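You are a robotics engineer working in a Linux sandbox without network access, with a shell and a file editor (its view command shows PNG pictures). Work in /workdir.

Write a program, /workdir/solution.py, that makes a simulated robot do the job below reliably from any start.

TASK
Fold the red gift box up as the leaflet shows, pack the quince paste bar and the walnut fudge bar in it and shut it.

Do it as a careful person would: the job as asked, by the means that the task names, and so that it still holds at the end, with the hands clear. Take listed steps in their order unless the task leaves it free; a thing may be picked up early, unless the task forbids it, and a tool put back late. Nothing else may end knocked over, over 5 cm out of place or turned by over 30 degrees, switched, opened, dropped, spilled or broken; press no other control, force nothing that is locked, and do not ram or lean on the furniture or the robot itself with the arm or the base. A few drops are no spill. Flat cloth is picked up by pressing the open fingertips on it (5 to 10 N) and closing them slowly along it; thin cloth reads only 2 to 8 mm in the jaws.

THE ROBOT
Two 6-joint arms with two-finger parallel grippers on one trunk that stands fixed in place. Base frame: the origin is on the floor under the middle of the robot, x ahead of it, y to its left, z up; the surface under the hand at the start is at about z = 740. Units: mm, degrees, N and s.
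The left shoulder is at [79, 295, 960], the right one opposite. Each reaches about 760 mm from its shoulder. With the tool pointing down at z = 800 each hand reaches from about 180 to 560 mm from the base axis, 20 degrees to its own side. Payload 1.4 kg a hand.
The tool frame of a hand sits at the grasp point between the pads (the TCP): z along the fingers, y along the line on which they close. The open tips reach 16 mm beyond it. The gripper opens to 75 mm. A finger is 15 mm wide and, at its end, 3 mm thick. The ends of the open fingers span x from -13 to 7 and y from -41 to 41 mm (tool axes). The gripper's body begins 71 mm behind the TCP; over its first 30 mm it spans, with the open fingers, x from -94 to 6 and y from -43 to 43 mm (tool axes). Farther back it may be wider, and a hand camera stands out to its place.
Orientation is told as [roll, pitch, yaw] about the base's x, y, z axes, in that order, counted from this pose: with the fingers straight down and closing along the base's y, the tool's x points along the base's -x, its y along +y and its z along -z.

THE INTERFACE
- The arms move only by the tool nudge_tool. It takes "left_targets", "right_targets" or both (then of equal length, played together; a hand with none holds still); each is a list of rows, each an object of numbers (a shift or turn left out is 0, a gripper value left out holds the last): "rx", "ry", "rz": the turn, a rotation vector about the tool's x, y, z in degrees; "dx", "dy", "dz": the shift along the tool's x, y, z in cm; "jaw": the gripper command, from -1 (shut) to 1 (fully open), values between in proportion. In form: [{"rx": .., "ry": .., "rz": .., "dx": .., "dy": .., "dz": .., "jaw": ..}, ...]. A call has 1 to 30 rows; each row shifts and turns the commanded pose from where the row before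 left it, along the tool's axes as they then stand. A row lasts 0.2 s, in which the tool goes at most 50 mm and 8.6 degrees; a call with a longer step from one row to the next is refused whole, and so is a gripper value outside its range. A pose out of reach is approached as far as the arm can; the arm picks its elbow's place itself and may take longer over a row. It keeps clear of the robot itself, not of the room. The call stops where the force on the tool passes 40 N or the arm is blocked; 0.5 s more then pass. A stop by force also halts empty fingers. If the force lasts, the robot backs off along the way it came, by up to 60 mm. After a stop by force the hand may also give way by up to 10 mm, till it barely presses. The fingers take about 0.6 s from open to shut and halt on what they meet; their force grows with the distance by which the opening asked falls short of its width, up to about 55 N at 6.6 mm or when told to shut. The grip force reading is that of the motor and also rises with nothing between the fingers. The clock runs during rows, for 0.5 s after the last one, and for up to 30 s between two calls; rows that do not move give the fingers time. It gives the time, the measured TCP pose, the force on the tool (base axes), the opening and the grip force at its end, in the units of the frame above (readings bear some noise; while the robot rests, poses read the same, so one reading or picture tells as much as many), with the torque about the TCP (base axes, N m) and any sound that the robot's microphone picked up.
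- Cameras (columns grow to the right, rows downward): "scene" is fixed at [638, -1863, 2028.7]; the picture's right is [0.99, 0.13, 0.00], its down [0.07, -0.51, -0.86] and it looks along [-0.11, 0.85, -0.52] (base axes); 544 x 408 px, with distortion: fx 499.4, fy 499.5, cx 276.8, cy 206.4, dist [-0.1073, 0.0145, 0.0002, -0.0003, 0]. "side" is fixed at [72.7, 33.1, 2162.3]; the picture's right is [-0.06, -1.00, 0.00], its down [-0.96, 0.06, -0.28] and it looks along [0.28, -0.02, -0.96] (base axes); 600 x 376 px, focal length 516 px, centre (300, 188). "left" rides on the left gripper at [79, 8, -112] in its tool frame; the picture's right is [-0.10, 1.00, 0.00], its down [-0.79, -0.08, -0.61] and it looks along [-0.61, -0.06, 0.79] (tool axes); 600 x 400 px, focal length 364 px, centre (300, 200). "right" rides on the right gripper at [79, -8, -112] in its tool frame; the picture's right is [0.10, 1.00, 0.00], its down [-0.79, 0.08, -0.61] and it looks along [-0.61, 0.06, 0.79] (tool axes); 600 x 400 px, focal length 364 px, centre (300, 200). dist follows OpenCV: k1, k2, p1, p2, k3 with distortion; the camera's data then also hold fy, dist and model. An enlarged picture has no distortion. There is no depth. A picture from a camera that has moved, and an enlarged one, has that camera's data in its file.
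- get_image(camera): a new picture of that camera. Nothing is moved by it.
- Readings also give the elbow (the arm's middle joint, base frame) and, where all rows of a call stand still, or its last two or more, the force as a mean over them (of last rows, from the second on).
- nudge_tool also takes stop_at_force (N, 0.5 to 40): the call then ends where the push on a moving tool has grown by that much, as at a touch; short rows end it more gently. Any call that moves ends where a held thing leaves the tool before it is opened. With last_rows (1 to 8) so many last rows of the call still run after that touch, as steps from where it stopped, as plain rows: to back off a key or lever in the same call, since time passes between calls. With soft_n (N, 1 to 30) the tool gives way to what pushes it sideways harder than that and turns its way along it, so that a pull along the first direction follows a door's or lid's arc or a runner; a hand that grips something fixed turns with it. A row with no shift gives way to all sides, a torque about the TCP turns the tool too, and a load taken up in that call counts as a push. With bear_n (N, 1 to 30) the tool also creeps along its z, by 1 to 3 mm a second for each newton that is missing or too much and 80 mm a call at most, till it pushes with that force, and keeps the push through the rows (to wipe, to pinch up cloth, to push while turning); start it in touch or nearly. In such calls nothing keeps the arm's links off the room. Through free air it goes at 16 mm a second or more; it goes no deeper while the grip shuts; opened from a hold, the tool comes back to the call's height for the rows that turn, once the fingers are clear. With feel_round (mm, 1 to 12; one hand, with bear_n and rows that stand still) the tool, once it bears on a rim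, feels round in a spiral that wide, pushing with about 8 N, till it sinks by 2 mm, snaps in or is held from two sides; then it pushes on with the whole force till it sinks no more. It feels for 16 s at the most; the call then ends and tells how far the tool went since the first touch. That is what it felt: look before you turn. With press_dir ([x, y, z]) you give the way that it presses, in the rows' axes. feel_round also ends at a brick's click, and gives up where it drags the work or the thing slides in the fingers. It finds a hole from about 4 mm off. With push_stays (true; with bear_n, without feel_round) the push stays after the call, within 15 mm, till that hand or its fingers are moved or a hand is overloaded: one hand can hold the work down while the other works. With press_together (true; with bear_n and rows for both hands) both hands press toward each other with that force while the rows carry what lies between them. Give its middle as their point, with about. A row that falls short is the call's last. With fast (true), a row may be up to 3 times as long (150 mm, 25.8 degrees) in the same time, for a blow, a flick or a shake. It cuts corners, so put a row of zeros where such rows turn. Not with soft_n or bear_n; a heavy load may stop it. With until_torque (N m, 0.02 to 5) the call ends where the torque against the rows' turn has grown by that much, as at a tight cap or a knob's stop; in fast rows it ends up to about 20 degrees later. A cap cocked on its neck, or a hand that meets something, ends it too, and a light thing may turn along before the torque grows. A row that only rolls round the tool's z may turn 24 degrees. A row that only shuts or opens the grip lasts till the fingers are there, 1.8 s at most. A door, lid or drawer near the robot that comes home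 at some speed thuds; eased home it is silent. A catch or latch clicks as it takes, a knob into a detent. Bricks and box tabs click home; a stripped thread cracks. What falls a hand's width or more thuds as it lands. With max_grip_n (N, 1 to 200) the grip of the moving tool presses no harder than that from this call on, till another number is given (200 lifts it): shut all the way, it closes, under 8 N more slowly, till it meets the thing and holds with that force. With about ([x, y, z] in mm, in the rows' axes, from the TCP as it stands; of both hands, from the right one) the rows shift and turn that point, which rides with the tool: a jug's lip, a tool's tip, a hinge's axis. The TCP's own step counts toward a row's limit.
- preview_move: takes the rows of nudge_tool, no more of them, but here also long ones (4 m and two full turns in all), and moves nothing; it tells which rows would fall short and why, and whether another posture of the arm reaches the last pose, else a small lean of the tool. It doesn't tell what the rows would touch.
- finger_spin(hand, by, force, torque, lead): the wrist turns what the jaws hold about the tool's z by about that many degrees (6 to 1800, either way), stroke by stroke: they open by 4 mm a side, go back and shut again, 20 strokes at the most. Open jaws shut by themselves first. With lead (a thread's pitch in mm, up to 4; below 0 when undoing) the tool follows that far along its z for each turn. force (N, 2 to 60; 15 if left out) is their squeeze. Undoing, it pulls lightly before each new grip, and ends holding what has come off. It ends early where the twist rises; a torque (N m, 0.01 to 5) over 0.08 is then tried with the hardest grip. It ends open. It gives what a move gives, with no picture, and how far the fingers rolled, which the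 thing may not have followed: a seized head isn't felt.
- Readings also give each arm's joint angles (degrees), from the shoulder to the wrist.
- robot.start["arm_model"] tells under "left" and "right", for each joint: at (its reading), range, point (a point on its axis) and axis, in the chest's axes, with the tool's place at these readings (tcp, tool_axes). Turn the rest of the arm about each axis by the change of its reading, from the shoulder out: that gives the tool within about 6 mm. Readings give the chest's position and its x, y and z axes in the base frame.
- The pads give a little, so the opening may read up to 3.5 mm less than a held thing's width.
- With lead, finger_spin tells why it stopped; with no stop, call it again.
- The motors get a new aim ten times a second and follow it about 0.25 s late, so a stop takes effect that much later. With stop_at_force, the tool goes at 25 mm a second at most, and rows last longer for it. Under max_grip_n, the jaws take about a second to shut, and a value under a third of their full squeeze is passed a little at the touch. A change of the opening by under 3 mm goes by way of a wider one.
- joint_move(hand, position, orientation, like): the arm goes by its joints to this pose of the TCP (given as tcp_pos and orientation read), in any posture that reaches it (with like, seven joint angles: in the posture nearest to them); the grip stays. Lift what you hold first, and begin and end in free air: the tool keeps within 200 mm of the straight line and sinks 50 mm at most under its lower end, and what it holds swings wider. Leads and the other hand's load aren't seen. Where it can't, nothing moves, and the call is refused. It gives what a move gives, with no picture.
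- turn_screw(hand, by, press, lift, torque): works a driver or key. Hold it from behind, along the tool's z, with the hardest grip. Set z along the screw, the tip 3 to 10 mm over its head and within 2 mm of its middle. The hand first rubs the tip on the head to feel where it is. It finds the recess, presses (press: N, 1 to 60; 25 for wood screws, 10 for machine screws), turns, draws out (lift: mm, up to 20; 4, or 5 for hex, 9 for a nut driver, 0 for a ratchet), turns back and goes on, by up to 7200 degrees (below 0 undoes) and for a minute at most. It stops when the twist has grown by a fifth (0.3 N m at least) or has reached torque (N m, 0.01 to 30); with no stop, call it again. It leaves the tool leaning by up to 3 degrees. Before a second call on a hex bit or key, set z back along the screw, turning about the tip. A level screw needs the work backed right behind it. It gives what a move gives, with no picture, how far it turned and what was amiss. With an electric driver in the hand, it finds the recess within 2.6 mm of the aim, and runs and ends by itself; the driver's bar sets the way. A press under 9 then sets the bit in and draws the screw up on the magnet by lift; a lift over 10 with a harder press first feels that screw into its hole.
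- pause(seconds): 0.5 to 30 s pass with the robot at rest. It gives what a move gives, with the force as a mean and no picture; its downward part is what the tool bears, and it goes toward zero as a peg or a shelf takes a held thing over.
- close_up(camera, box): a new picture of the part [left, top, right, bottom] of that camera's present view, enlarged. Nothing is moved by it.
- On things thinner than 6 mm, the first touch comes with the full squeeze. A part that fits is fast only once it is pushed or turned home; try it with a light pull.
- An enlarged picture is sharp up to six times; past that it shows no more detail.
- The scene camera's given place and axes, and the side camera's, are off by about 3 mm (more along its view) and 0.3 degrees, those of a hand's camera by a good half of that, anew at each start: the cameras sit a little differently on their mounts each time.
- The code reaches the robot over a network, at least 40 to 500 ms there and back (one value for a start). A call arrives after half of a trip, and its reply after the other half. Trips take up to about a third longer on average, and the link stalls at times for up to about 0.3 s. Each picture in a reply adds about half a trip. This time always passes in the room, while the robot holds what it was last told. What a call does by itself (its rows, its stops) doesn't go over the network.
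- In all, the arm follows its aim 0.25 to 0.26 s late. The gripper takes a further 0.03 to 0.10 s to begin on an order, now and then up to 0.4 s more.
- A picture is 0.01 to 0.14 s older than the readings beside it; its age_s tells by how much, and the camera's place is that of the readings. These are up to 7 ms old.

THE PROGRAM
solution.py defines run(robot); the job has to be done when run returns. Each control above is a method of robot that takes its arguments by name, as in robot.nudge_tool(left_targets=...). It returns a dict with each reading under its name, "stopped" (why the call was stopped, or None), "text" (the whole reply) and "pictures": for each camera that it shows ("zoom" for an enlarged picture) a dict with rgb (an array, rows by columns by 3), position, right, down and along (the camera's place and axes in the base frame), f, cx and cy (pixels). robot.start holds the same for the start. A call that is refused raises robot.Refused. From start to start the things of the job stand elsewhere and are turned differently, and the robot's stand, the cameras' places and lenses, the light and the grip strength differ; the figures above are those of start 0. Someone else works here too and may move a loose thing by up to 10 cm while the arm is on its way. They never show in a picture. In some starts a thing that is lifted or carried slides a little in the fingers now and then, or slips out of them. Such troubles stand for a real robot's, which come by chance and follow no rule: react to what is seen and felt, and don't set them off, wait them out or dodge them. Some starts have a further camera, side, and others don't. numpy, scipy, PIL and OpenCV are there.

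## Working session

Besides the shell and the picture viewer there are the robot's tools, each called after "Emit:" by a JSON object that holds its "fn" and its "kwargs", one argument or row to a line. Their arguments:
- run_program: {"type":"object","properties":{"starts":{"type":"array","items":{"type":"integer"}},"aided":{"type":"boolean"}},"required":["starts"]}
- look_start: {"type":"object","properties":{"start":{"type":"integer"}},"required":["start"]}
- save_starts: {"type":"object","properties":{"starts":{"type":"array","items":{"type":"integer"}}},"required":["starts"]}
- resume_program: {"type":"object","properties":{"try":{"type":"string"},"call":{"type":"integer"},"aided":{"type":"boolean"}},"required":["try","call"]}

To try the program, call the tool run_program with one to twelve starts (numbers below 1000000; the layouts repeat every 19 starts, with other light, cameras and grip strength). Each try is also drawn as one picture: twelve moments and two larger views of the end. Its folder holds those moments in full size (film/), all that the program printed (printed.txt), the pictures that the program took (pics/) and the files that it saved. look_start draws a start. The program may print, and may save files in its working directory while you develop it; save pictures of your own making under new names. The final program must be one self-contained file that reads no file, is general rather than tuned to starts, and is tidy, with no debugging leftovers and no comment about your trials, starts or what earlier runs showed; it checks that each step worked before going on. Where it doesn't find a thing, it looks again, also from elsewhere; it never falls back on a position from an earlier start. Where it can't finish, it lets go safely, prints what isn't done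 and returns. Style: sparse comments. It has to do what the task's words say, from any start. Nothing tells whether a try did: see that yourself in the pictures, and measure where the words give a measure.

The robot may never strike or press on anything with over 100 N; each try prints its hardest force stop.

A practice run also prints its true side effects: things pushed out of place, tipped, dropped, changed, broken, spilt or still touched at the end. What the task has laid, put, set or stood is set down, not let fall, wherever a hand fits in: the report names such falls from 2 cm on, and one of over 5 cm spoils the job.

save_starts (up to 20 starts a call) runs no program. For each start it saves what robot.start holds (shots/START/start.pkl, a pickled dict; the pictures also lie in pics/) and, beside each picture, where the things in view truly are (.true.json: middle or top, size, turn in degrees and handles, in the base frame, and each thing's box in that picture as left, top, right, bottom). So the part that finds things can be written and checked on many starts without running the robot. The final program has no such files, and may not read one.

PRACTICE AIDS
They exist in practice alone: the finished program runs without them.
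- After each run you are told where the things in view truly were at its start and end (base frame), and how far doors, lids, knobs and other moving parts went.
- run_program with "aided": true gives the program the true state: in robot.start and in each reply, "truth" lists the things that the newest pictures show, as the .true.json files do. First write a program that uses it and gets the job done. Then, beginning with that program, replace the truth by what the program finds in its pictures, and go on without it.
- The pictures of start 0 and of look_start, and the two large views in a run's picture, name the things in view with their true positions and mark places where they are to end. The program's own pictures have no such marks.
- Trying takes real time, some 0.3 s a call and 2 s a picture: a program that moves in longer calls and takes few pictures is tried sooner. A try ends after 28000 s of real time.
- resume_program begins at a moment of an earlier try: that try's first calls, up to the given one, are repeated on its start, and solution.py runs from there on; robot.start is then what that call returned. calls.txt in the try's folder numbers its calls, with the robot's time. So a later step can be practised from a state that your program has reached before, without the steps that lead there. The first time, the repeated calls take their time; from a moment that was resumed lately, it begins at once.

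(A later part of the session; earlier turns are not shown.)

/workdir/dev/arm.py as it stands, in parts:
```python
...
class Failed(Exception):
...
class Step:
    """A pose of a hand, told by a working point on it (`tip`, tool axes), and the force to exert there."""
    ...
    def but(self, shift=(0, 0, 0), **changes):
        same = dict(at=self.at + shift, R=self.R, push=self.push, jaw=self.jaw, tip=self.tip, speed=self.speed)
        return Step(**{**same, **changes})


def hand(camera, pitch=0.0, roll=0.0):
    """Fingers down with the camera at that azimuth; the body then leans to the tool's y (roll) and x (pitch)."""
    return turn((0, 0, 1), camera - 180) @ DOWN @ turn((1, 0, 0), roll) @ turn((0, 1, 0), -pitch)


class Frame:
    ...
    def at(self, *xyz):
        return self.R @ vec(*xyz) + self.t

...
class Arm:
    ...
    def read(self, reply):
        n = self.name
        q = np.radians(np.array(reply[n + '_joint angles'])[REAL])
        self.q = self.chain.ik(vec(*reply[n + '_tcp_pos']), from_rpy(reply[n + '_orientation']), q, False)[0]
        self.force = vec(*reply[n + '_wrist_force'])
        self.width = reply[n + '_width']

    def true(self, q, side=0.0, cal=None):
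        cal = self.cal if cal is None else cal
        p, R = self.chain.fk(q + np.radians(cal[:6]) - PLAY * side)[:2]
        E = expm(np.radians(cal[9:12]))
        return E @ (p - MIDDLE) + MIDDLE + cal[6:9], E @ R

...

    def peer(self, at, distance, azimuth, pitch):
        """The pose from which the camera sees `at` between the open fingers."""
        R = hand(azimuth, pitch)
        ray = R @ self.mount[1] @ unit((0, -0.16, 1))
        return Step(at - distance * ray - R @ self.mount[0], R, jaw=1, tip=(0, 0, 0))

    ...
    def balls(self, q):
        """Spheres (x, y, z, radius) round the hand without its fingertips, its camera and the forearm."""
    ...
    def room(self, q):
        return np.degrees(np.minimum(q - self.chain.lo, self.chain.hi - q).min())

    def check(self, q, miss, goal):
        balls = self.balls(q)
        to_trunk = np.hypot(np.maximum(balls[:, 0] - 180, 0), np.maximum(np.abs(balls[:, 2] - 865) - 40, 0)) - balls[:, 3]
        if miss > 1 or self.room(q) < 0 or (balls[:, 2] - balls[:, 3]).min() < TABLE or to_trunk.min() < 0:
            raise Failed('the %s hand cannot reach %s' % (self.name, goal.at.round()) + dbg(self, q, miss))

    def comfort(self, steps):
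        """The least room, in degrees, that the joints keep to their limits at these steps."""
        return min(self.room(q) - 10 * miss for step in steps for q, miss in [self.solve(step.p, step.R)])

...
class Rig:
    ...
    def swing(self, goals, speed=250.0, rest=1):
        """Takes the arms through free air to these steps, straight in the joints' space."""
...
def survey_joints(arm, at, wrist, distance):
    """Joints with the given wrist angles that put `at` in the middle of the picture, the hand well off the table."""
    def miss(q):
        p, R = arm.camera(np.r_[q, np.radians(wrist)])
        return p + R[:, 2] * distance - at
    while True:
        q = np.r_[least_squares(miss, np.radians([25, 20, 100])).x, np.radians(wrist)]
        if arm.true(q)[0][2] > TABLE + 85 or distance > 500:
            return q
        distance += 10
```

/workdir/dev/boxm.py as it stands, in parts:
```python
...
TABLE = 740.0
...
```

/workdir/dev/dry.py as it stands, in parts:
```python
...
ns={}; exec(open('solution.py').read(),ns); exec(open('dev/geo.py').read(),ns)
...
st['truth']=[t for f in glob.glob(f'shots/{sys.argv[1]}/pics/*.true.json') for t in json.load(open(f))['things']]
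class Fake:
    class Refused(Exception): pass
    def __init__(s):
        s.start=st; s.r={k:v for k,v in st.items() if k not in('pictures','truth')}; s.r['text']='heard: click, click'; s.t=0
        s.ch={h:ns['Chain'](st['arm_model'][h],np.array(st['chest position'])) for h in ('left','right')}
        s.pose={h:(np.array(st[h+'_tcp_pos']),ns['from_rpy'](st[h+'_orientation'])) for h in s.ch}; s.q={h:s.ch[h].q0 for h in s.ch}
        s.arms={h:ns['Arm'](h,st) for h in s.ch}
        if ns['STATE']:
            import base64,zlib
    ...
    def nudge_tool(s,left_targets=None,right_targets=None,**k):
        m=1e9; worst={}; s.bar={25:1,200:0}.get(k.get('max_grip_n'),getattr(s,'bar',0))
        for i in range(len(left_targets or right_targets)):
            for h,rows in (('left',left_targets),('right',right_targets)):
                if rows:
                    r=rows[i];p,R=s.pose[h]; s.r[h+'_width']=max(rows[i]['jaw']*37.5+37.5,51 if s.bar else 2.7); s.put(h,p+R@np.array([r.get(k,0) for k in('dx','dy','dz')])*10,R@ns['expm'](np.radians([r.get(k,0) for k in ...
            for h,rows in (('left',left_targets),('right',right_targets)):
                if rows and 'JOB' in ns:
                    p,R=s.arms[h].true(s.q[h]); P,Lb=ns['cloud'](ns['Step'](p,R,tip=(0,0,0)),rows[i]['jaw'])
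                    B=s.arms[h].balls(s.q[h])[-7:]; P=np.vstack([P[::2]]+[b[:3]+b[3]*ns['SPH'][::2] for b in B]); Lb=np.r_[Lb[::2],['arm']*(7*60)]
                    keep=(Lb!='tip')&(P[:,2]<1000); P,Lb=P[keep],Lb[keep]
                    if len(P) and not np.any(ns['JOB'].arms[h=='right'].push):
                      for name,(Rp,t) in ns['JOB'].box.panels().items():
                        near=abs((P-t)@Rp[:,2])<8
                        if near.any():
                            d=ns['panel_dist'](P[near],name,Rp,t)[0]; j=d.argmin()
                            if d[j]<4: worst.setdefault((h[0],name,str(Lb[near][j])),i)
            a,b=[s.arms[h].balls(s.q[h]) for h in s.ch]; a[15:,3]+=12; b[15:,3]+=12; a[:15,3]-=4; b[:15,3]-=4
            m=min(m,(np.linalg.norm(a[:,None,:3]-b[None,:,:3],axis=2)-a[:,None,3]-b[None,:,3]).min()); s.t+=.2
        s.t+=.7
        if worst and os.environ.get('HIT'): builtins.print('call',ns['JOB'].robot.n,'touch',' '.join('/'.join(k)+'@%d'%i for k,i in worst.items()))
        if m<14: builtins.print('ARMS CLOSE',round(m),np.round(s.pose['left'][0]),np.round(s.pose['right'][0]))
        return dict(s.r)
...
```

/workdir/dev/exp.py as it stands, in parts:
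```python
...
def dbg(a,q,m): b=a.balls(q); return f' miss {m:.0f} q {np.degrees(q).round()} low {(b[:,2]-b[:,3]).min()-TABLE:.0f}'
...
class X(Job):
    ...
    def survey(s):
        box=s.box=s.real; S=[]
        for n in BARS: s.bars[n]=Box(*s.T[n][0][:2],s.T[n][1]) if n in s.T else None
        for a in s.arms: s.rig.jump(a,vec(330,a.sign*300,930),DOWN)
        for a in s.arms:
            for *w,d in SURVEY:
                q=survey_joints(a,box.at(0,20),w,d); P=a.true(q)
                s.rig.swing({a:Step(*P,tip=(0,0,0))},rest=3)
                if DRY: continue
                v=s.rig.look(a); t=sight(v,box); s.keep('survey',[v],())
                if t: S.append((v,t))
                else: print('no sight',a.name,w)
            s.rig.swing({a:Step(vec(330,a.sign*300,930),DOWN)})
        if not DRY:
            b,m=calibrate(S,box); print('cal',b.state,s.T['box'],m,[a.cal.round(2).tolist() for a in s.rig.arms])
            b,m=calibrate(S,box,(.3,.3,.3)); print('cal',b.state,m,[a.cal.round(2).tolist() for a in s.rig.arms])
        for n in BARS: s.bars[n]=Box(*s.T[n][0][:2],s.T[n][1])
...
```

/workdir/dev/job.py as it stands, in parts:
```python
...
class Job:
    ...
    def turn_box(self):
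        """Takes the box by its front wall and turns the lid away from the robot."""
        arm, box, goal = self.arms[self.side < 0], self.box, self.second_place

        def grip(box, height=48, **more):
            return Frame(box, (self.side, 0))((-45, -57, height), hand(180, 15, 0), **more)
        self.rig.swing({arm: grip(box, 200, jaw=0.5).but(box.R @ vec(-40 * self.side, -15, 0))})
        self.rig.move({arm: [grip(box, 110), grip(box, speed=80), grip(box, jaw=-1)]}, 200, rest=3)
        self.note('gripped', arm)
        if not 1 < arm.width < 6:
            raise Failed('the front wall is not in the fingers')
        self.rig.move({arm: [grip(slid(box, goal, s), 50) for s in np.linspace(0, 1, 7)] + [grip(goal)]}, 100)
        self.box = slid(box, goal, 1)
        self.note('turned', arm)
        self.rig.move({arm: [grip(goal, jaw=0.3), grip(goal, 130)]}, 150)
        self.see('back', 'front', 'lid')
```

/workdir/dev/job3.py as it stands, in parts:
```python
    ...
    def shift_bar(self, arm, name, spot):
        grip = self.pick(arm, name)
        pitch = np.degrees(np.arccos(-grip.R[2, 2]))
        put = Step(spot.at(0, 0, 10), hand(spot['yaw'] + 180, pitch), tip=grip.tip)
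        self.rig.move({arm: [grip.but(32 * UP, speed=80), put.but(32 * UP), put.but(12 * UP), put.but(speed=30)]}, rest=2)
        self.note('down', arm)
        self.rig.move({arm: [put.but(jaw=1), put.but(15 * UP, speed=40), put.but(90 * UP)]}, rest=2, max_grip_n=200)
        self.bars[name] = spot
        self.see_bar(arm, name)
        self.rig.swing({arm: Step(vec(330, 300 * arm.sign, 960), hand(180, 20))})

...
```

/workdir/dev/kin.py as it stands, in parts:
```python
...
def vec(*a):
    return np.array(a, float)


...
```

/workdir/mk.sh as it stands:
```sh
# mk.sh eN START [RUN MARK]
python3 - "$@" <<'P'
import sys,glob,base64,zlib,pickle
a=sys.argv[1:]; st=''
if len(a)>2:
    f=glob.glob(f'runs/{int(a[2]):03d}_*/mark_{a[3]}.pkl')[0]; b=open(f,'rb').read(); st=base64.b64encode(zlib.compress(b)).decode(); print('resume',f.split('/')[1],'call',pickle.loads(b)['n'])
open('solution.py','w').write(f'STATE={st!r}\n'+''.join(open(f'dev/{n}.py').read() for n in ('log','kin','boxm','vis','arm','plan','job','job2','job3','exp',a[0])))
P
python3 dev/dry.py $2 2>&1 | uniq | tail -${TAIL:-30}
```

```bash
cd /workdir; python3 - <<'E'
s=open('dev/arm.py').read()
i=s.index("    def check(self"); j=s.index("    def comfort")
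s=s[:i]+'''    def fits(self, q):
        """Whether these joints keep within their limits, and the arm off the table and the robot's platform."""
        x, _, z, radius = self.balls(q).T
        to_trunk = np.hypot(np.maximum(x - 180, 0), np.maximum(np.abs(z - 865) - 40, 0))
        return self.room(q) >= 0 and (z - radius).min() >= TABLE and (to_trunk - radius).min() >= 0

    def check(self, q, miss, goal):
        if miss > 1 or not self.fits(q):
            raise Failed('the %s hand cannot reach %s' % (self.name, goal.at.round()) + dbg(self, q, miss))

'''+s[j:]
i=s.index("    while True:\n        q = np.r_[least")
s=s[:i]+'''    for distance in range(distance, 520, 15):
        q = np.r_[least_squares(miss, np.radians([25, 20, 100])).x, np.radians(wrist)]
        if arm.true(q)[0][2] > TABLE + 85 and arm.fits(q):
            return q
'''
open('dev/arm.py','w').write(s)
s=open('dev/exp.py').read()
s=s.replace("q=survey_joints(a,box.at(0,20),w,d); P=a.true(q)","q=survey_joints(a,box.at(0,20),w,d)\n                if q is None: print('== no pose',a.name,w); continue\n                P=a.true(q)")
open('dev/exp.py','w').write(s)
E
time HIT=1 TAIL=70 sh mk.sh e30 0
```

```text
== no pose left [15, 103, 0]
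call 39 touch l/front/fing@0
call 48 touch r/lid/body@4 r/tuck/body@4 r/lid/fing@9 r/tuck/wrist@9 r/tuck/fing@12
call 49 touch l/front/fing@0 l/fearR/cam@0 l/base/fing@1
call 65 touch r/base/fing@0 r/outerR/fing@0
ARMS CLOSE -23 [ 325.  213. 1040.] [323.  85. 951.]
call 70 touch r/front/fing@9
ARMS CLOSE 13 [ 325.  213. 1040.] [365.  74. 790.]
call 71 touch r/front/fing@0 r/wingR/cam@9 r/lid/body@14 r/tuck/body@14 r/back/fing@16 r/wingR/fing@16 r/lid/fing@17 r/wingR/body@18
call 72 touch r/front/fing@0
call 87 touch l/base/fing@0 l/front/fing@0 l/fearL/body@0 l/outerL/fing@0
call 99 touch l/wingL/fing@19
call 113 touch l/fearL/fing@3
call 114 touch l/fearL/fing@0
call 116 touch l/outerL/fing@1 l/topL/fing@2
call 117 touch r/base/fing@0 r/front/fing@0 r/fearR/fing@0 r/bearR/fing@0 r/outerR/fing@0 r/fearR/body@1
call 135 touch r/fearR/fing@3
call 136 touch r/fearR/fing@0
call 138 touch r/outerR/fing@1 r/topR/fing@2
call 139 touch l/base/fing@0 l/front/fing@0 l/fearL/fing@0 l/bearL/fing@0 l/outerL/fing@0 l/topL/fing@0 l/innerL/fing@0 l/fearL/body@1
call 152 touch l/front/fing@3 l/lid/fing@3
call 172 touch r/tuck/fing@6
call 177 touch l/lid/fing@5 l/tuck/fing@5 l/wingL/fing@5
call 179 touch l/wingL/fing@0
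call 180 touch r/tuck/fing@0
call 181 touch r/tuck/fing@1
call 187 touch l/tuck/fing@6
call 192 touch r/lid/fing@5 r/tuck/fing@5 r/wingR/fing@5
call 194 touch r/wingR/fing@0
call 195 touch l/tuck/fing@0
call 196 touch l/tuck/fing@1
call 202 touch l/tuck/fing@6
call 206 touch l/wingL/fing@0
call 218 touch l/front/fing@0
sim time 589.2999999999944
real	0m27.517s
user	0m27.527s
sys	0m0.172s
```

```bash
cd /workdir; python3 - <<'E'
s=open('dev/job.py').read()
s=s.replace("""        self.rig.swing({arm: grip(box, 200, jaw=0.5).but(box.R @ vec(-40 * self.side, -15, 0))})""","""        self.rig.swing({arm: grip(box, 200, jaw=0.5).but(box.R @ vec(-40 * self.side, -15, 0)), other: other.parked()})""")
s=s.replace("""        arm, box, goal = self.arms[self.side < 0], self.box, self.second_place
""","""        (arm, other), box, goal = self.arms[::self.side], self.box, self.second_place
""")
open('dev/job.py','w').write(s)
s=open('dev/job3.py').read()
s=s.replace("Step(vec(330, 300 * arm.sign, 960), hand(180, 20))","arm.parked()")
open('dev/job3.py','w').write(s)
s=open('dev/arm.py').read()
s=s.replace("    def peer(self,","    def parked(self):\n        return Step(vec(330, 320 * self.sign, 980), hand(180, 25))\n\n    def peer(self,")
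open('dev/arm.py','w').write(s)
s=open('dev/dry.py').read()
s=s.replace("builtins.print('call',ns['JOB'].robot.n,'touch',","builtins.print('call',ns['JOB'].robot.n,where(),'touch',").replace("builtins.print('ARMS CLOSE',","builtins.print('ARMS CLOSE',where(),")
s=s.replace("class Fake:","def where():\n    import traceback\n    return '/'.join(f'{f.name}:{f.lineno}' if i==0 else f.name for i,f in enumerate([f for f in traceback.extract_stack() if f.filename=='<string>' and f.name not in('g','play','<lambda>','achieve','move')][::-1][:2]))\nclass Fake:")
s=s.replace("if d[j]<4:","if d[j]<4 and i>1:")
open('dev/dry.py','w').write(s)
E
HIT=1 TAIL=70 sh mk.sh e30 0; for s in 1 3 9 14; do echo == $s; python3 dev/dry.py $s 2>&1 | tail -8; done
```

```text
== no pose left [15, 103, 0]
call 39 raise_back:959/walls touch l/front/fing@2
call 48 push_wall:933/raise_back touch r/lid/body@4 r/tuck/body@4 r/lid/fing@9 r/tuck/wrist@9 r/tuck/fing@12
call 49 unhold:817/raise_back touch l/base/fing@2 l/front/fing@2
call 70 turn_box:1001/walls touch r/front/fing@9
call 71 turn_box:1005/walls touch r/wingR/cam@9 r/lid/body@14 r/tuck/body@14 r/back/fing@16 r/wingR/fing@16 r/lid/fing@17 r/wingR/body@18
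call 99 square_up:1072/fold_side touch l/wingL/fing@19
call 113 roll_side:1133/fold_side touch l/fearL/fing@3
call 116 seat_side:1145/fold_side touch l/outerL/fing@2 l/topL/fing@2
call 117 unhold:817/unpin touch r/bearR/fing@2
call 135 roll_side:1133/fold_side touch r/fearR/fing@3
call 138 seat_side:1145/fold_side touch r/outerR/fing@2 r/topR/fing@2
call 139 unhold:817/unpin touch l/bearL/fing@2 l/outerL/fing@2 l/topL/fing@2 l/innerL/fing@2
call 152 pack:1202/fill touch l/front/fing@3 l/lid/fing@3
call 172 hold_lid:1224/fold_wing touch r/tuck/fing@6
call 177 fold_wing:1257/close touch l/lid/fing@5 l/tuck/fing@5 l/wingL/fing@5
call 179 fold_wing:1261/close touch l/wingL/fing@10
call 181 release_lid:1235/fold_wing touch r/tuck/fing@2
call 187 hold_lid:1224/fold_wing touch l/tuck/fing@6
call 192 fold_wing:1257/close touch r/lid/fing@5 r/tuck/fing@5 r/wingR/fing@5
call 194 fold_wing:1261/close touch r/wingR/fing@10
call 196 release_lid:1235/fold_wing touch l/tuck/fing@2
call 202 hold_lid:1224/bend_tuck touch l/tuck/fing@6
sim time 590.4999999999947
== 1
sim time 621.399999999999
== 3
== no pose right [15, 103, 0]
sim time 589.6999999999946
== 9
== no pose left [15, 103, 0]
== no pose right [15, 103, 0]
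sim time 588.7999999999945
== 14
sim time 614.1999999999989
```

Emit:
{"fn": "run_program", "kwargs": {
  "starts": [0,14],
  "aided": true
}}

```text
start 0: the program ran to its end; ended at 323 s after 112 calls; force stops 0; side effects: none; picture: runs/075_start0/film.png
truly, at the start (base frame, mm): red gift box middle [435.0, 115.0, 741.0], turned 162.0 degrees; quince paste bar middle [457.0, 444.0, 749.0], turned -89.0 degrees; red gift box inside top [434.0, 111.0, 743.0], turned 162.0 degrees; walnut fudge bar middle [436.0, -278.0, 749.0], turned -136.0 degrees; red gift box right front ear middle [358.0, 230.0, 741.0], turned to -0.0 degrees (shut 90.0, open 0.0); red gift box right wall top middle [286.0, 163.0, 741.0], turned to 0.0 degrees (shut 90.0, open 0.0); red gift box right outer wall middle [320.0, 152.0, 741.0], turned to -0.0 degrees (shut 90.0, open 0.0); red gift box right inner wall middle [252.0, 174.0, 741.0], turned to 0.0 degrees (shut 90.0, open 0.0); red gift box front wall middle [462.0, 197.0, 741.0], turned to 0.0 degrees (shut 90.0, open 0.0); red gift box right back ear middle [305.0, 68.0, 741.0], turned to 0.0 degrees (shut 90.0, open 0.0); red gift box back wall middle [408.0, 33.0, 741.0], turned to -0.0 degrees (shut 90.0, open 0.0); red gift box right lid wing middle [286.0, -17.0, 741.0], turned to 0.0 degrees (shut 90.0, open 0.0); red gift box left front ear middle [565.0, 163.0, 741.0], turned to -0.0 degrees (shut 90.0, open 0.0); red gift box left outer wall middle [550.0, 78.0, 741.0], turned to -0.0 degrees (shut 90.0, open 0.0); red gift box lid middle [382.0, -48.0, 741.0], turned to -0.0 degrees (shut 90.0, open 0.0); red gift box left back ear middle [512.0, 1.0, 741.0], turned to 0.0 degrees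 (shut 90.0, open 0.0)
truly, at the end (base frame, mm): red gift box middle [425.0, 31.0, 742.0], turned -171.0 degrees; quince paste bar middle [457.0, 444.0, 749.0], turned -89.0 degrees; red gift box inside top [426.0, 27.0, 743.0], turned -171.0 degrees; walnut fudge bar middle [383.0, -399.0, 749.0], turned 163.0 degrees; red gift box right lid wing middle [351.0, -154.0, 742.0], turned to 1.3 degrees (shut 90.0, open 0.0); red gift box right front ear middle [305.0, 99.0, 742.0], turned to 0.3 degrees (shut 90.0, open 0.0); red gift box front wall middle [412.0, 116.0, 742.0], turned to 0.4 degrees (shut 90.0, open 0.0); red gift box tuck flap middle [463.0, -219.0, 742.0], turned to 0.6 degrees (shut 90.0, open 0.0); red gift box lid middle [451.0, -139.0, 742.0], turned to -0.7 degrees (shut 90.0, open 0.0); red gift box right back ear middle [330.0, -70.0, 742.0], turned to -0.0 degrees (shut 90.0, open 0.0); red gift box right outer wall middle [306.0, 13.0, 742.0], turned to 0.3 degrees (shut 90.0, open 0.0); red gift box right wall top middle [270.0, 7.0, 742.0], turned to -0.0 degrees (shut 90.0, open 0.0); red gift box left front ear middle [520.0, 131.0, 742.0], turned to 0.1 degrees (shut 90.0, open 0.0); red gift box back wall middle [438.0, -55.0, 742.0], turned to -0.2 degrees (shut 90.0, open 0.0); red gift box right inner wall middle [235.0, 2.0, 742.0], turned to -0.0 degrees (shut 90.0, open 0.0); red gift box left lid wing middle [551.0, -124.0, 742.0], turned to 0.9 degrees (shut 90.0, open 0.0)
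truly, parts that move: red gift box right front ear turns from 90 (shut) to 0 (open) degrees: -0 at the start, -0 to 0.3 on the way, 0.3 at the end; red gift box right wall top turns from 90 (shut) to 0 (open) degrees: 0 at the start, 0 to 0 on the way, -0 at the end; red gift box right outer wall turns from 90 (shut) to 0 (open) degrees: -0 at the start, -0 to 0.3 on the way, 0.3 at the end; red gift box right inner wall turns from 90 (shut) to 0 (open) degrees: 0 at the start, 0 to 0 on the way, -0 at the end; red gift box front wall turns from 90 (shut) to 0 (open) degrees: 0 at the start, 0 to 0.6 on the way, 0.4 at the end; red gift box right back ear turns from 90 (shut) to 0 (open) degrees: 0 at the start, 0 to 0 on the way, -0 at the end; red gift box back wall turns from 90 (shut) to 0 (open) degrees: -0 at the start, -0.4 to 10.3 on the way, -0.2 at the end; red gift box right lid wing turns from 90 (shut) to 0 (open) degrees: 0 at the start, 0 to 1.3 on the way, 1.3 at the end
2) err (-4 3 -2) F (1 7 0) w75.2 | back=10 lid=14 tuck=6 box 426,30,742 -172 0
scoop r 74 tip (32 299 15) err (-2 0 -1) F (4 -2 1) w75.2 |  box 426,30,742 -172 0
deep r 75 tip (21 281 -3) err (9 -21 8) F (0 6 2) w75.2 |  box 426,30,742 -172 0
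scoop up r 77 tip (34 262 82) err (-4 3 -2) F (1 6 0) w75.2 | back=10 lid=14 tuck=6 box 426,30,742 -172 0
scoop r 78 tip (33 299 14) err (-2 0 0) F (3 -3 1) w75.2 |  box 427,30,742 -172 0
deep r 79 tip (22 280 -3) err (9 -21 8) F (0 5 2) w75.2 |  box 427,30,742 -172 0
scoop up r 81 tip (35 261 83) err (-4 3 -3) F (2 7 -1) w75.2 | back=10 lid=14 tuck=6 box 427,30,742 -172 0
scoop r 82 tip (32 299 15) err (-1 1 -1) F (3 -2 0) w75.2 | front=0.6 lid=-0.9 tuck=0.7 box 427,30,742 -172 1
deep r 83 tip (22 281 -3) err (9 -21 8) F (0 7 2) w75.2 | front=0.6 lid=-0.9 tuck=0.7 box 427,30,742 -172 1
Starting over: an edge of the blank could not be lifted
see 89 front=0.5 lid=-0.6 tuck=0.7 box 426,30,742 -172 0
hold l 91 tip (32 -74 0) err (-2 2 -1) F (1 -3 27) w0.1 | lid=-0.5 tuck=0.7 box 426,30,742 -172 0
scoop up r 92 tip (35 262 82) err (-5 3 -2) F (-1 7 0) w75.2 | back=10 lid=14 tuck=6 box 426,30,742 -172 0
scoop r 93 tip (31 300 15) err (-1 0 -1) F (2 -2 2) w75.2 | front=0.5 lid=-0.6 tuck=1.1 box 426,30,742 -172 0
deep r 94 tip (21 280 -3) err (9 -21 8) F (0 6 3) w75.2 | front=0.5 lid=-0.6 tuck=0.9 box 426,30,742 -172 0
scoop up r 96 tip (35 262 81) err (-5 3 -1) F (1 7 -1) w75.2 | back=10 lid=14 tuck=6 box 426,30,742 -172 0
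scoop r 97 tip (34 299 14) err (-4 1 0) F (2 -2 1) w75.2 | tuck=0.6 box 426,30,742 -172 0
deep r 98 tip (23 280 -3) err (7 -21 8) F (1 5 3) w75.2 | tuck=0.6 box 426,30,742 -172 0
scoop up r 100 tip (35 262 82) err (-5 3 -2) F (1 7 0) w75.2 | back=10 lid=14 tuck=6 box 426,30,742 -172 0
scoop r 101 tip (32 299 14) err (-2 0 0) F (3 -3 1) w75.2 | tuck=0.7 box 426,30,742 -172 0
deep r 102 tip (24 280 -3) err (6 -21 8) F (0 7 3) w75.2 | tuck=0.7 box 426,30,742 -172 0
scoop up r 104 tip (36 262 81) err (-6 3 -1) F (1 7 -1) w75.2 | back=10 lid=14 tuck=6 box 426,30,742 -172 0
scoop r 105 tip (32 299 14) err (-2 0 0) F (1 -3 2) w75.2 | front=0.5 wingR=1.3 lid=-0.9 tuck=0.9 wingL=0.9 box 426,30,742 -172 1
deep r 106 tip (26 280 -2) err (4 -20 7) F (1 7 4) w75.2 | front=0.5 wingR=1.3 lid=-0.9 tuck=0.6 wingL=0.9 box 426,30,742 -172 1
Starting over: an edge of the blank could not be lifted
see 112 wingR=1.3 lid=-0.7 tuck=0.6 wingL=0.9 box 425,31,742 -171 0
== NOT DONE the back wall is not up
real time 442.4 calls 112

start 14: the program ran to its end; ended at 356 s after 125 calls; force stops 0; side effects: none; picture: runs/075_start14/film.png
truly, at the start (base frame, mm): red gift box middle [474.0, 206.0, 741.0], turned -67.0 degrees; quince paste bar middle [515.0, 434.0, 749.0], turned -116.0 degrees; red gift box inside top [477.0, 208.0, 743.0], turned -67.0 degrees; walnut fudge bar middle [407.0, -271.0, 749.0], turned 98.0 degrees; red gift box right front ear middle [439.0, 73.0, 741.0], turned to -0.0 degrees (shut 90.0, open 0.0); red gift box front wall middle [395.0, 172.0, 741.0], turned to 0.0 degrees (shut 90.0, open 0.0); red gift box right wall top middle [536.0, 62.0, 741.0], turned to 0.0 degrees (shut 90.0, open 0.0); red gift box right inner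 wall middle [550.0, 30.0, 741.0], turned to 0.0 degrees (shut 90.0, open 0.0); red gift box right outer wall middle [522.0, 95.0, 741.0], turned to -0.0 degrees (shut 90.0, open 0.0); red gift box left inner wall middle [397.0, 383.0, 741.0], turned to 0.0 degrees (shut 90.0, open 0.0); red gift box left wall top middle [411.0, 350.0, 741.0], turned to 0.0 degrees (shut 90.0, open 0.0); red gift box left front ear middle [352.0, 272.0, 741.0], turned to -0.0 degrees (shut 90.0, open 0.0); red gift box left outer wall middle [425.0, 317.0, 741.0], turned to -0.0 degrees (shut 90.0, open 0.0); red gift box right back ear middle [595.0, 140.0, 741.0], turned to 0.0 degrees (shut 90.0, open 0.0)
truly, at the end (base frame, mm): red gift box middle [405.0, -24.0, 742.0], turned -17.0 degrees; quince paste bar middle [497.0, 478.0, 749.0], turned -159.0 degrees; red gift box inside top [406.0, -20.0, 743.0], turned -17.0 degrees; walnut fudge bar middle [411.0, -413.0, 749.0], turned 162.0 degrees; red gift box left lid wing middle [358.0, 169.0, 742.0], turned to 0.5 degrees (shut 90.0, open 0.0); red gift box front wall middle [379.0, -107.0, 741.0], turned to 0.4 degrees (shut 90.0, open 0.0); red gift box left front ear middle [276.0, -74.0, 742.0], turned to 0.2 degrees (shut 90.0, open 0.0); red gift box left back ear middle [325.0, 89.0, 742.0], turned to -0.0 degrees (shut 90.0, open 0.0); red gift box lid middle [455.0, 140.0, 742.0], turned to -0.3 degrees (shut 90.0, open 0.0); red gift box tuck flap middle [479.0, 217.0, 742.0], turned to 0.4 degrees (shut 90.0, open 0.0); red gift box right front ear middle [484.0, -137.0, 742.0], turned to 0.5 degrees (shut 90.0, open 0.0); red gift box left outer wall middle [289.0, 11.0, 742.0], turned to 0.4 degrees (shut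 90.0, open 0.0); red gift box back wall middle [430.0, 59.0, 742.0], turned to -0.4 degrees (shut 90.0, open 0.0); red gift box left wall top middle [255.0, 22.0, 742.0], turned to -0.2 degrees (shut 90.0, open 0.0); red gift box left inner wall middle [221.0, 32.0, 742.0], turned to -0.1 degrees (shut 90.0, open 0.0); red gift box right outer wall middle [520.0, -60.0, 742.0], turned to 0.1 degrees (shut 90.0, open 0.0)
truly, parts that move: red gift box right front ear turns from 90 (shut) to 0 (open) degrees: -0 at the start, -0 to 0.6 on the way, 0.5 at the end; red gift box front wall turns from 90 (shut) to 0 (open) degrees: 0 at the start, 0 to 0.6 on the way, 0.4 at the end; red gift box right wall top turns from 90 (shut) to 0 (open) degrees: 0 at the start, -0.2 to 0.6 on the way, 0.4 at the end; red gift box right inner wall turns from 90 (shut) to 0 (open) degrees: 0 at the start, 0 to 1.1 on the way, 1.1 at the end; red gift box right outer wall turns from 90 (shut) to 0 (open) degrees: -0 at the start, -0 to 0.2 on the way, 0.1 at the end; red gift box left inner wall turns from 90 (shut) to 0 (open) degrees: 0 at the start, -0.1 to 0 on the way, -0.1 at the end; red gift box left wall top turns from 90 (shut) to 0 (open) degrees: 0 at the start, -0.2 to 0 on the way, -0.2 at the end; red gift box left front ear turns from 90 (shut) to 0 (open) degrees: -0 at the start, -0 to 0.2 on the way, 0.2 at the end
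gL=0.6 tuck=0.7 box 406,-24,742 -17 0
deep l 92 tip (-21 281 2) err (-9 -22 3) F (0 4 3) w75.1 | fearR=0.5 wingL=0.6 tuck=0.7 box 406,-24,742 -17 0
scoop up l 94 tip (-31 263 82) err (1 1 -2) F (-2 7 -1) w75.1 | fearR=0.5 back=10 wingL=0.6 lid=13 tuck=6 box 406,-24,742 -17 0
scoop l 95 tip (-36 298 14) err (6 1 0) F (-3 -3 1) w75.1 | fearR=0.5 outerL=0.5 wingL=0.5 tuck=0.8 box 406,-24,742 -17 0
deep l 96 tip (-22 281 2) err (-8 -22 3) F (-2 4 4) w75.1 | fearR=0.5 outerL=0.5 wingL=0.5 tuck=0.6 box 406,-24,742 -17 0
Starting over: an edge of the blank could not be lifted
see 102 fearR=0.5 wingL=0.5 tuck=0.6 box 405,-24,742 -17 0
hold r 104 tip (-37 -74 -3) err (7 2 3) F (-1 -5 27) w0.0 | fearR=0.5 wingL=0.5 tuck=0.6 box 405,-24,742 -17 0
scoop up l 105 tip (-30 263 82) err (0 1 -2) F (0 6 -1) w75.1 | fearR=0.5 back=10 wingL=0.5 lid=13 tuck=6 box 405,-24,742 -17 0
scoop l 106 tip (-36 299 14) err (6 1 0) F (-2 -2 1) w75.1 | fearR=0.5 front=0.6 wingL=0.8 lid=-0.7 tuck=0.8 box 405,-24,742 -17 1
deep l 107 tip (-22 281 2) err (-8 -22 3) F (-3 3 4) w75.1 | fearR=0.5 front=0.6 wingL=0.8 lid=-0.7 wingR=1.3 tuck=0.6 box 405,-24,742 -17 1
scoop up l 109 tip (-31 263 82) err (1 1 -2) F (-2 6 -1) w75.1 | fearR=0.5 back=10 wingL=0.8 lid=13 wingR=1.3 tuck=6 box 405,-24,742 -17 0
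scoop l 110 tip (-34 298 14) err (4 1 0) F (-3 -4 0) w75.1 | fearR=0.5 front=0.5 wingL=0.7 lid=-0.8 tuck=1.0 box 405,-24,742 -17 0
deep l 111 tip (-22 281 2) err (-8 -22 3) F (-1 6 3) w75.1 | fearR=0.5 front=0.5 wingL=0.7 lid=-0.8 wingR=1.1 tuck=0.8 box 405,-24,742 -17 0
scoop up l 113 tip (-31 264 82) err (1 1 -2) F (0 7 -2) w75.1 | fearR=0.5 back=10 wingL=0.7 lid=13 wingR=1.1 tuck=6 box 405,-24,742 -17 0
scoop l 114 tip (-35 299 14) err (4 0 0) F (-4 -2 2) w75.1 | fearR=0.5 wingL=0.6 tuck=0.5 box 406,-24,742 -17 0
deep l 115 tip (-21 281 2) err (-10 -22 3) F (0 5 3) w75.1 | fearR=0.5 wingL=0.6 wingR=0.9 box 406,-24,742 -17 0
scoop up l 117 tip (-32 263 82) err (1 1 -2) F (0 6 -1) w75.1 | fearR=0.5 back=10 wingL=0.6 lid=13 wingR=0.9 tuck=6 box 406,-24,742 -17 0
scoop l 118 tip (-35 299 14) err (4 0 0) F (-3 -3 1) w75.1 | fearR=0.5 front=0.5 back=-0.5 wingL=0.5 tuck=1.1 box 406,-24,742 -17 0
deep l 119 tip (-22 281 2) err (-9 -22 3) F (-1 5 3) w75.1 | fearR=0.5 front=0.5 back=-0.5 wingL=0.5 wingR=0.8 tuck=0.6 box 406,-24,742 -17 0
Starting over: an edge of the blank could not be lifted
see 125 fearR=0.5 wingL=0.5 box 405,-24,742 -17 0
== NOT DONE the back wall is not up
real time 491.7 calls 125
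```

```bash
cd /workdir; ls; ls dev; wc -l dev/*.py | tail -50; cat mk.sh; cat pr.sh; ls runs | tail -8
```

```text
dev
look_truth.py
mk.sh
pics
pr.sh
runs
shots
solution.py
start0
arm.py
arm_old.py
arm_v2.py
boxm.py
cal4.pkl
dry.py
e1.py
e10.py
e11.py
e12.py
e13.py
e14.py
e15.py
e15a.py
e16.py
e17.py
e18.py
e19.py
e2.py
e20.py
e21.py
e22.py
e23.py
e24.py
e25.py
e26.py
e27.py
e28.py
e29.py
e3.py
e30.py
e4.py
e5.py
e6.py
e7.py
e8.py
e9.py
exp.py
geo.py
job.py
job2.py
job3.py
job_old1.py
kin.py
lib.py
log.py
plan.py
rect.npy
rect.py
s10.pkl
s8.pkl
sheet.py
t1.py
t10.py
t11.py
t12.py
t13.py
t14.py
t15.py
t16.py
t17.py
t18.py
t19.py
t2.py
t20.py
t21.py
t22.py
t23.py
t23b.py
t23c.py
t24.py
t25.py
t26.py
t27.py
t28.py
t29.py
t3.py
t30.py
t31.py
t4.py
t5.py
t6.py
t7.py
t8.py
t9.py
v1
vis.py
    28 dev/e7.py
    22 dev/e8.py
    34 dev/e9.py
   102 dev/exp.py
    65 dev/geo.py
   301 dev/job.py
   138 dev/job2.py
   170 dev/job3.py
   159 dev/job_old1.py
    80 dev/kin.py
    13 dev/lib.py
    13 dev/log.py
    46 dev/plan.py
    20 dev/rect.py
    21 dev/sheet.py
    13 dev/t1.py
    23 dev/t10.py
    19 dev/t11.py
    19 dev/t12.py
     5 dev/t13.py
    11 dev/t14.py
    11 dev/t15.py
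    20 dev/t16.py
     9 dev/t17.py
    19 dev/t18.py
    22 dev/t19.py
    24 dev/t2.py
     9 dev/t20.py
    21 dev/t21.py
    13 dev/t22.py
    20 dev/t23.py
    20 dev/t23b.py
    25 dev/t23c.py
    20 dev/t24.py
    10 dev/t25.py
    14 dev/t26.py
     5 dev/t27.py
    17 dev/t28.py
    27 dev/t29.py
    12 dev/t3.py
    14 dev/t30.py
    11 dev/t31.py
    55 dev/t4.py
    31 dev/t5.py
    21 dev/t6.py
     9 dev/t7.py
    13 dev/t8.py
    12 dev/t9.py
   149 dev/vis.py
  3398 total
# mk.sh eN START [RUN MARK]
python3 - "$@" <<'P'
import sys,glob,base64,zlib,pickle
a=sys.argv[1:]; st=''
if len(a)>2:
    f=glob.glob(f'runs/{int(a[2]):03d}_*/mark_{a[3]}.pkl')[0]; b=open(f,'rb').read(); st=base64.b64encode(zlib.compress(b)).decode(); print('resume',f.split('/')[1],'call',pickle.loads(b)['n'])
open('solution.py','w').write(f'STATE={st!r}\n'+''.join(open(f'dev/{n}.py').read() for n in ('log','kin','boxm','vis','arm','plan','job','job2','job3','exp',a[0])))
P
python3 dev/dry.py $2 2>&1 | uniq | tail -${TAIL:-30}
# pr.sh N [drop-regex]: the first N lines of the last run's prints, shortened
cat $(ls -d runs/* | tail -1)/printed.txt | sed -E "s/ (${2:-zzz})=[-0-9.]+//g" | cut -c1-200 | head -${1:-50}
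069_start17
070_start17
071_start17
072_start17
073_start17
074_start17
075_start0
075_start14
```

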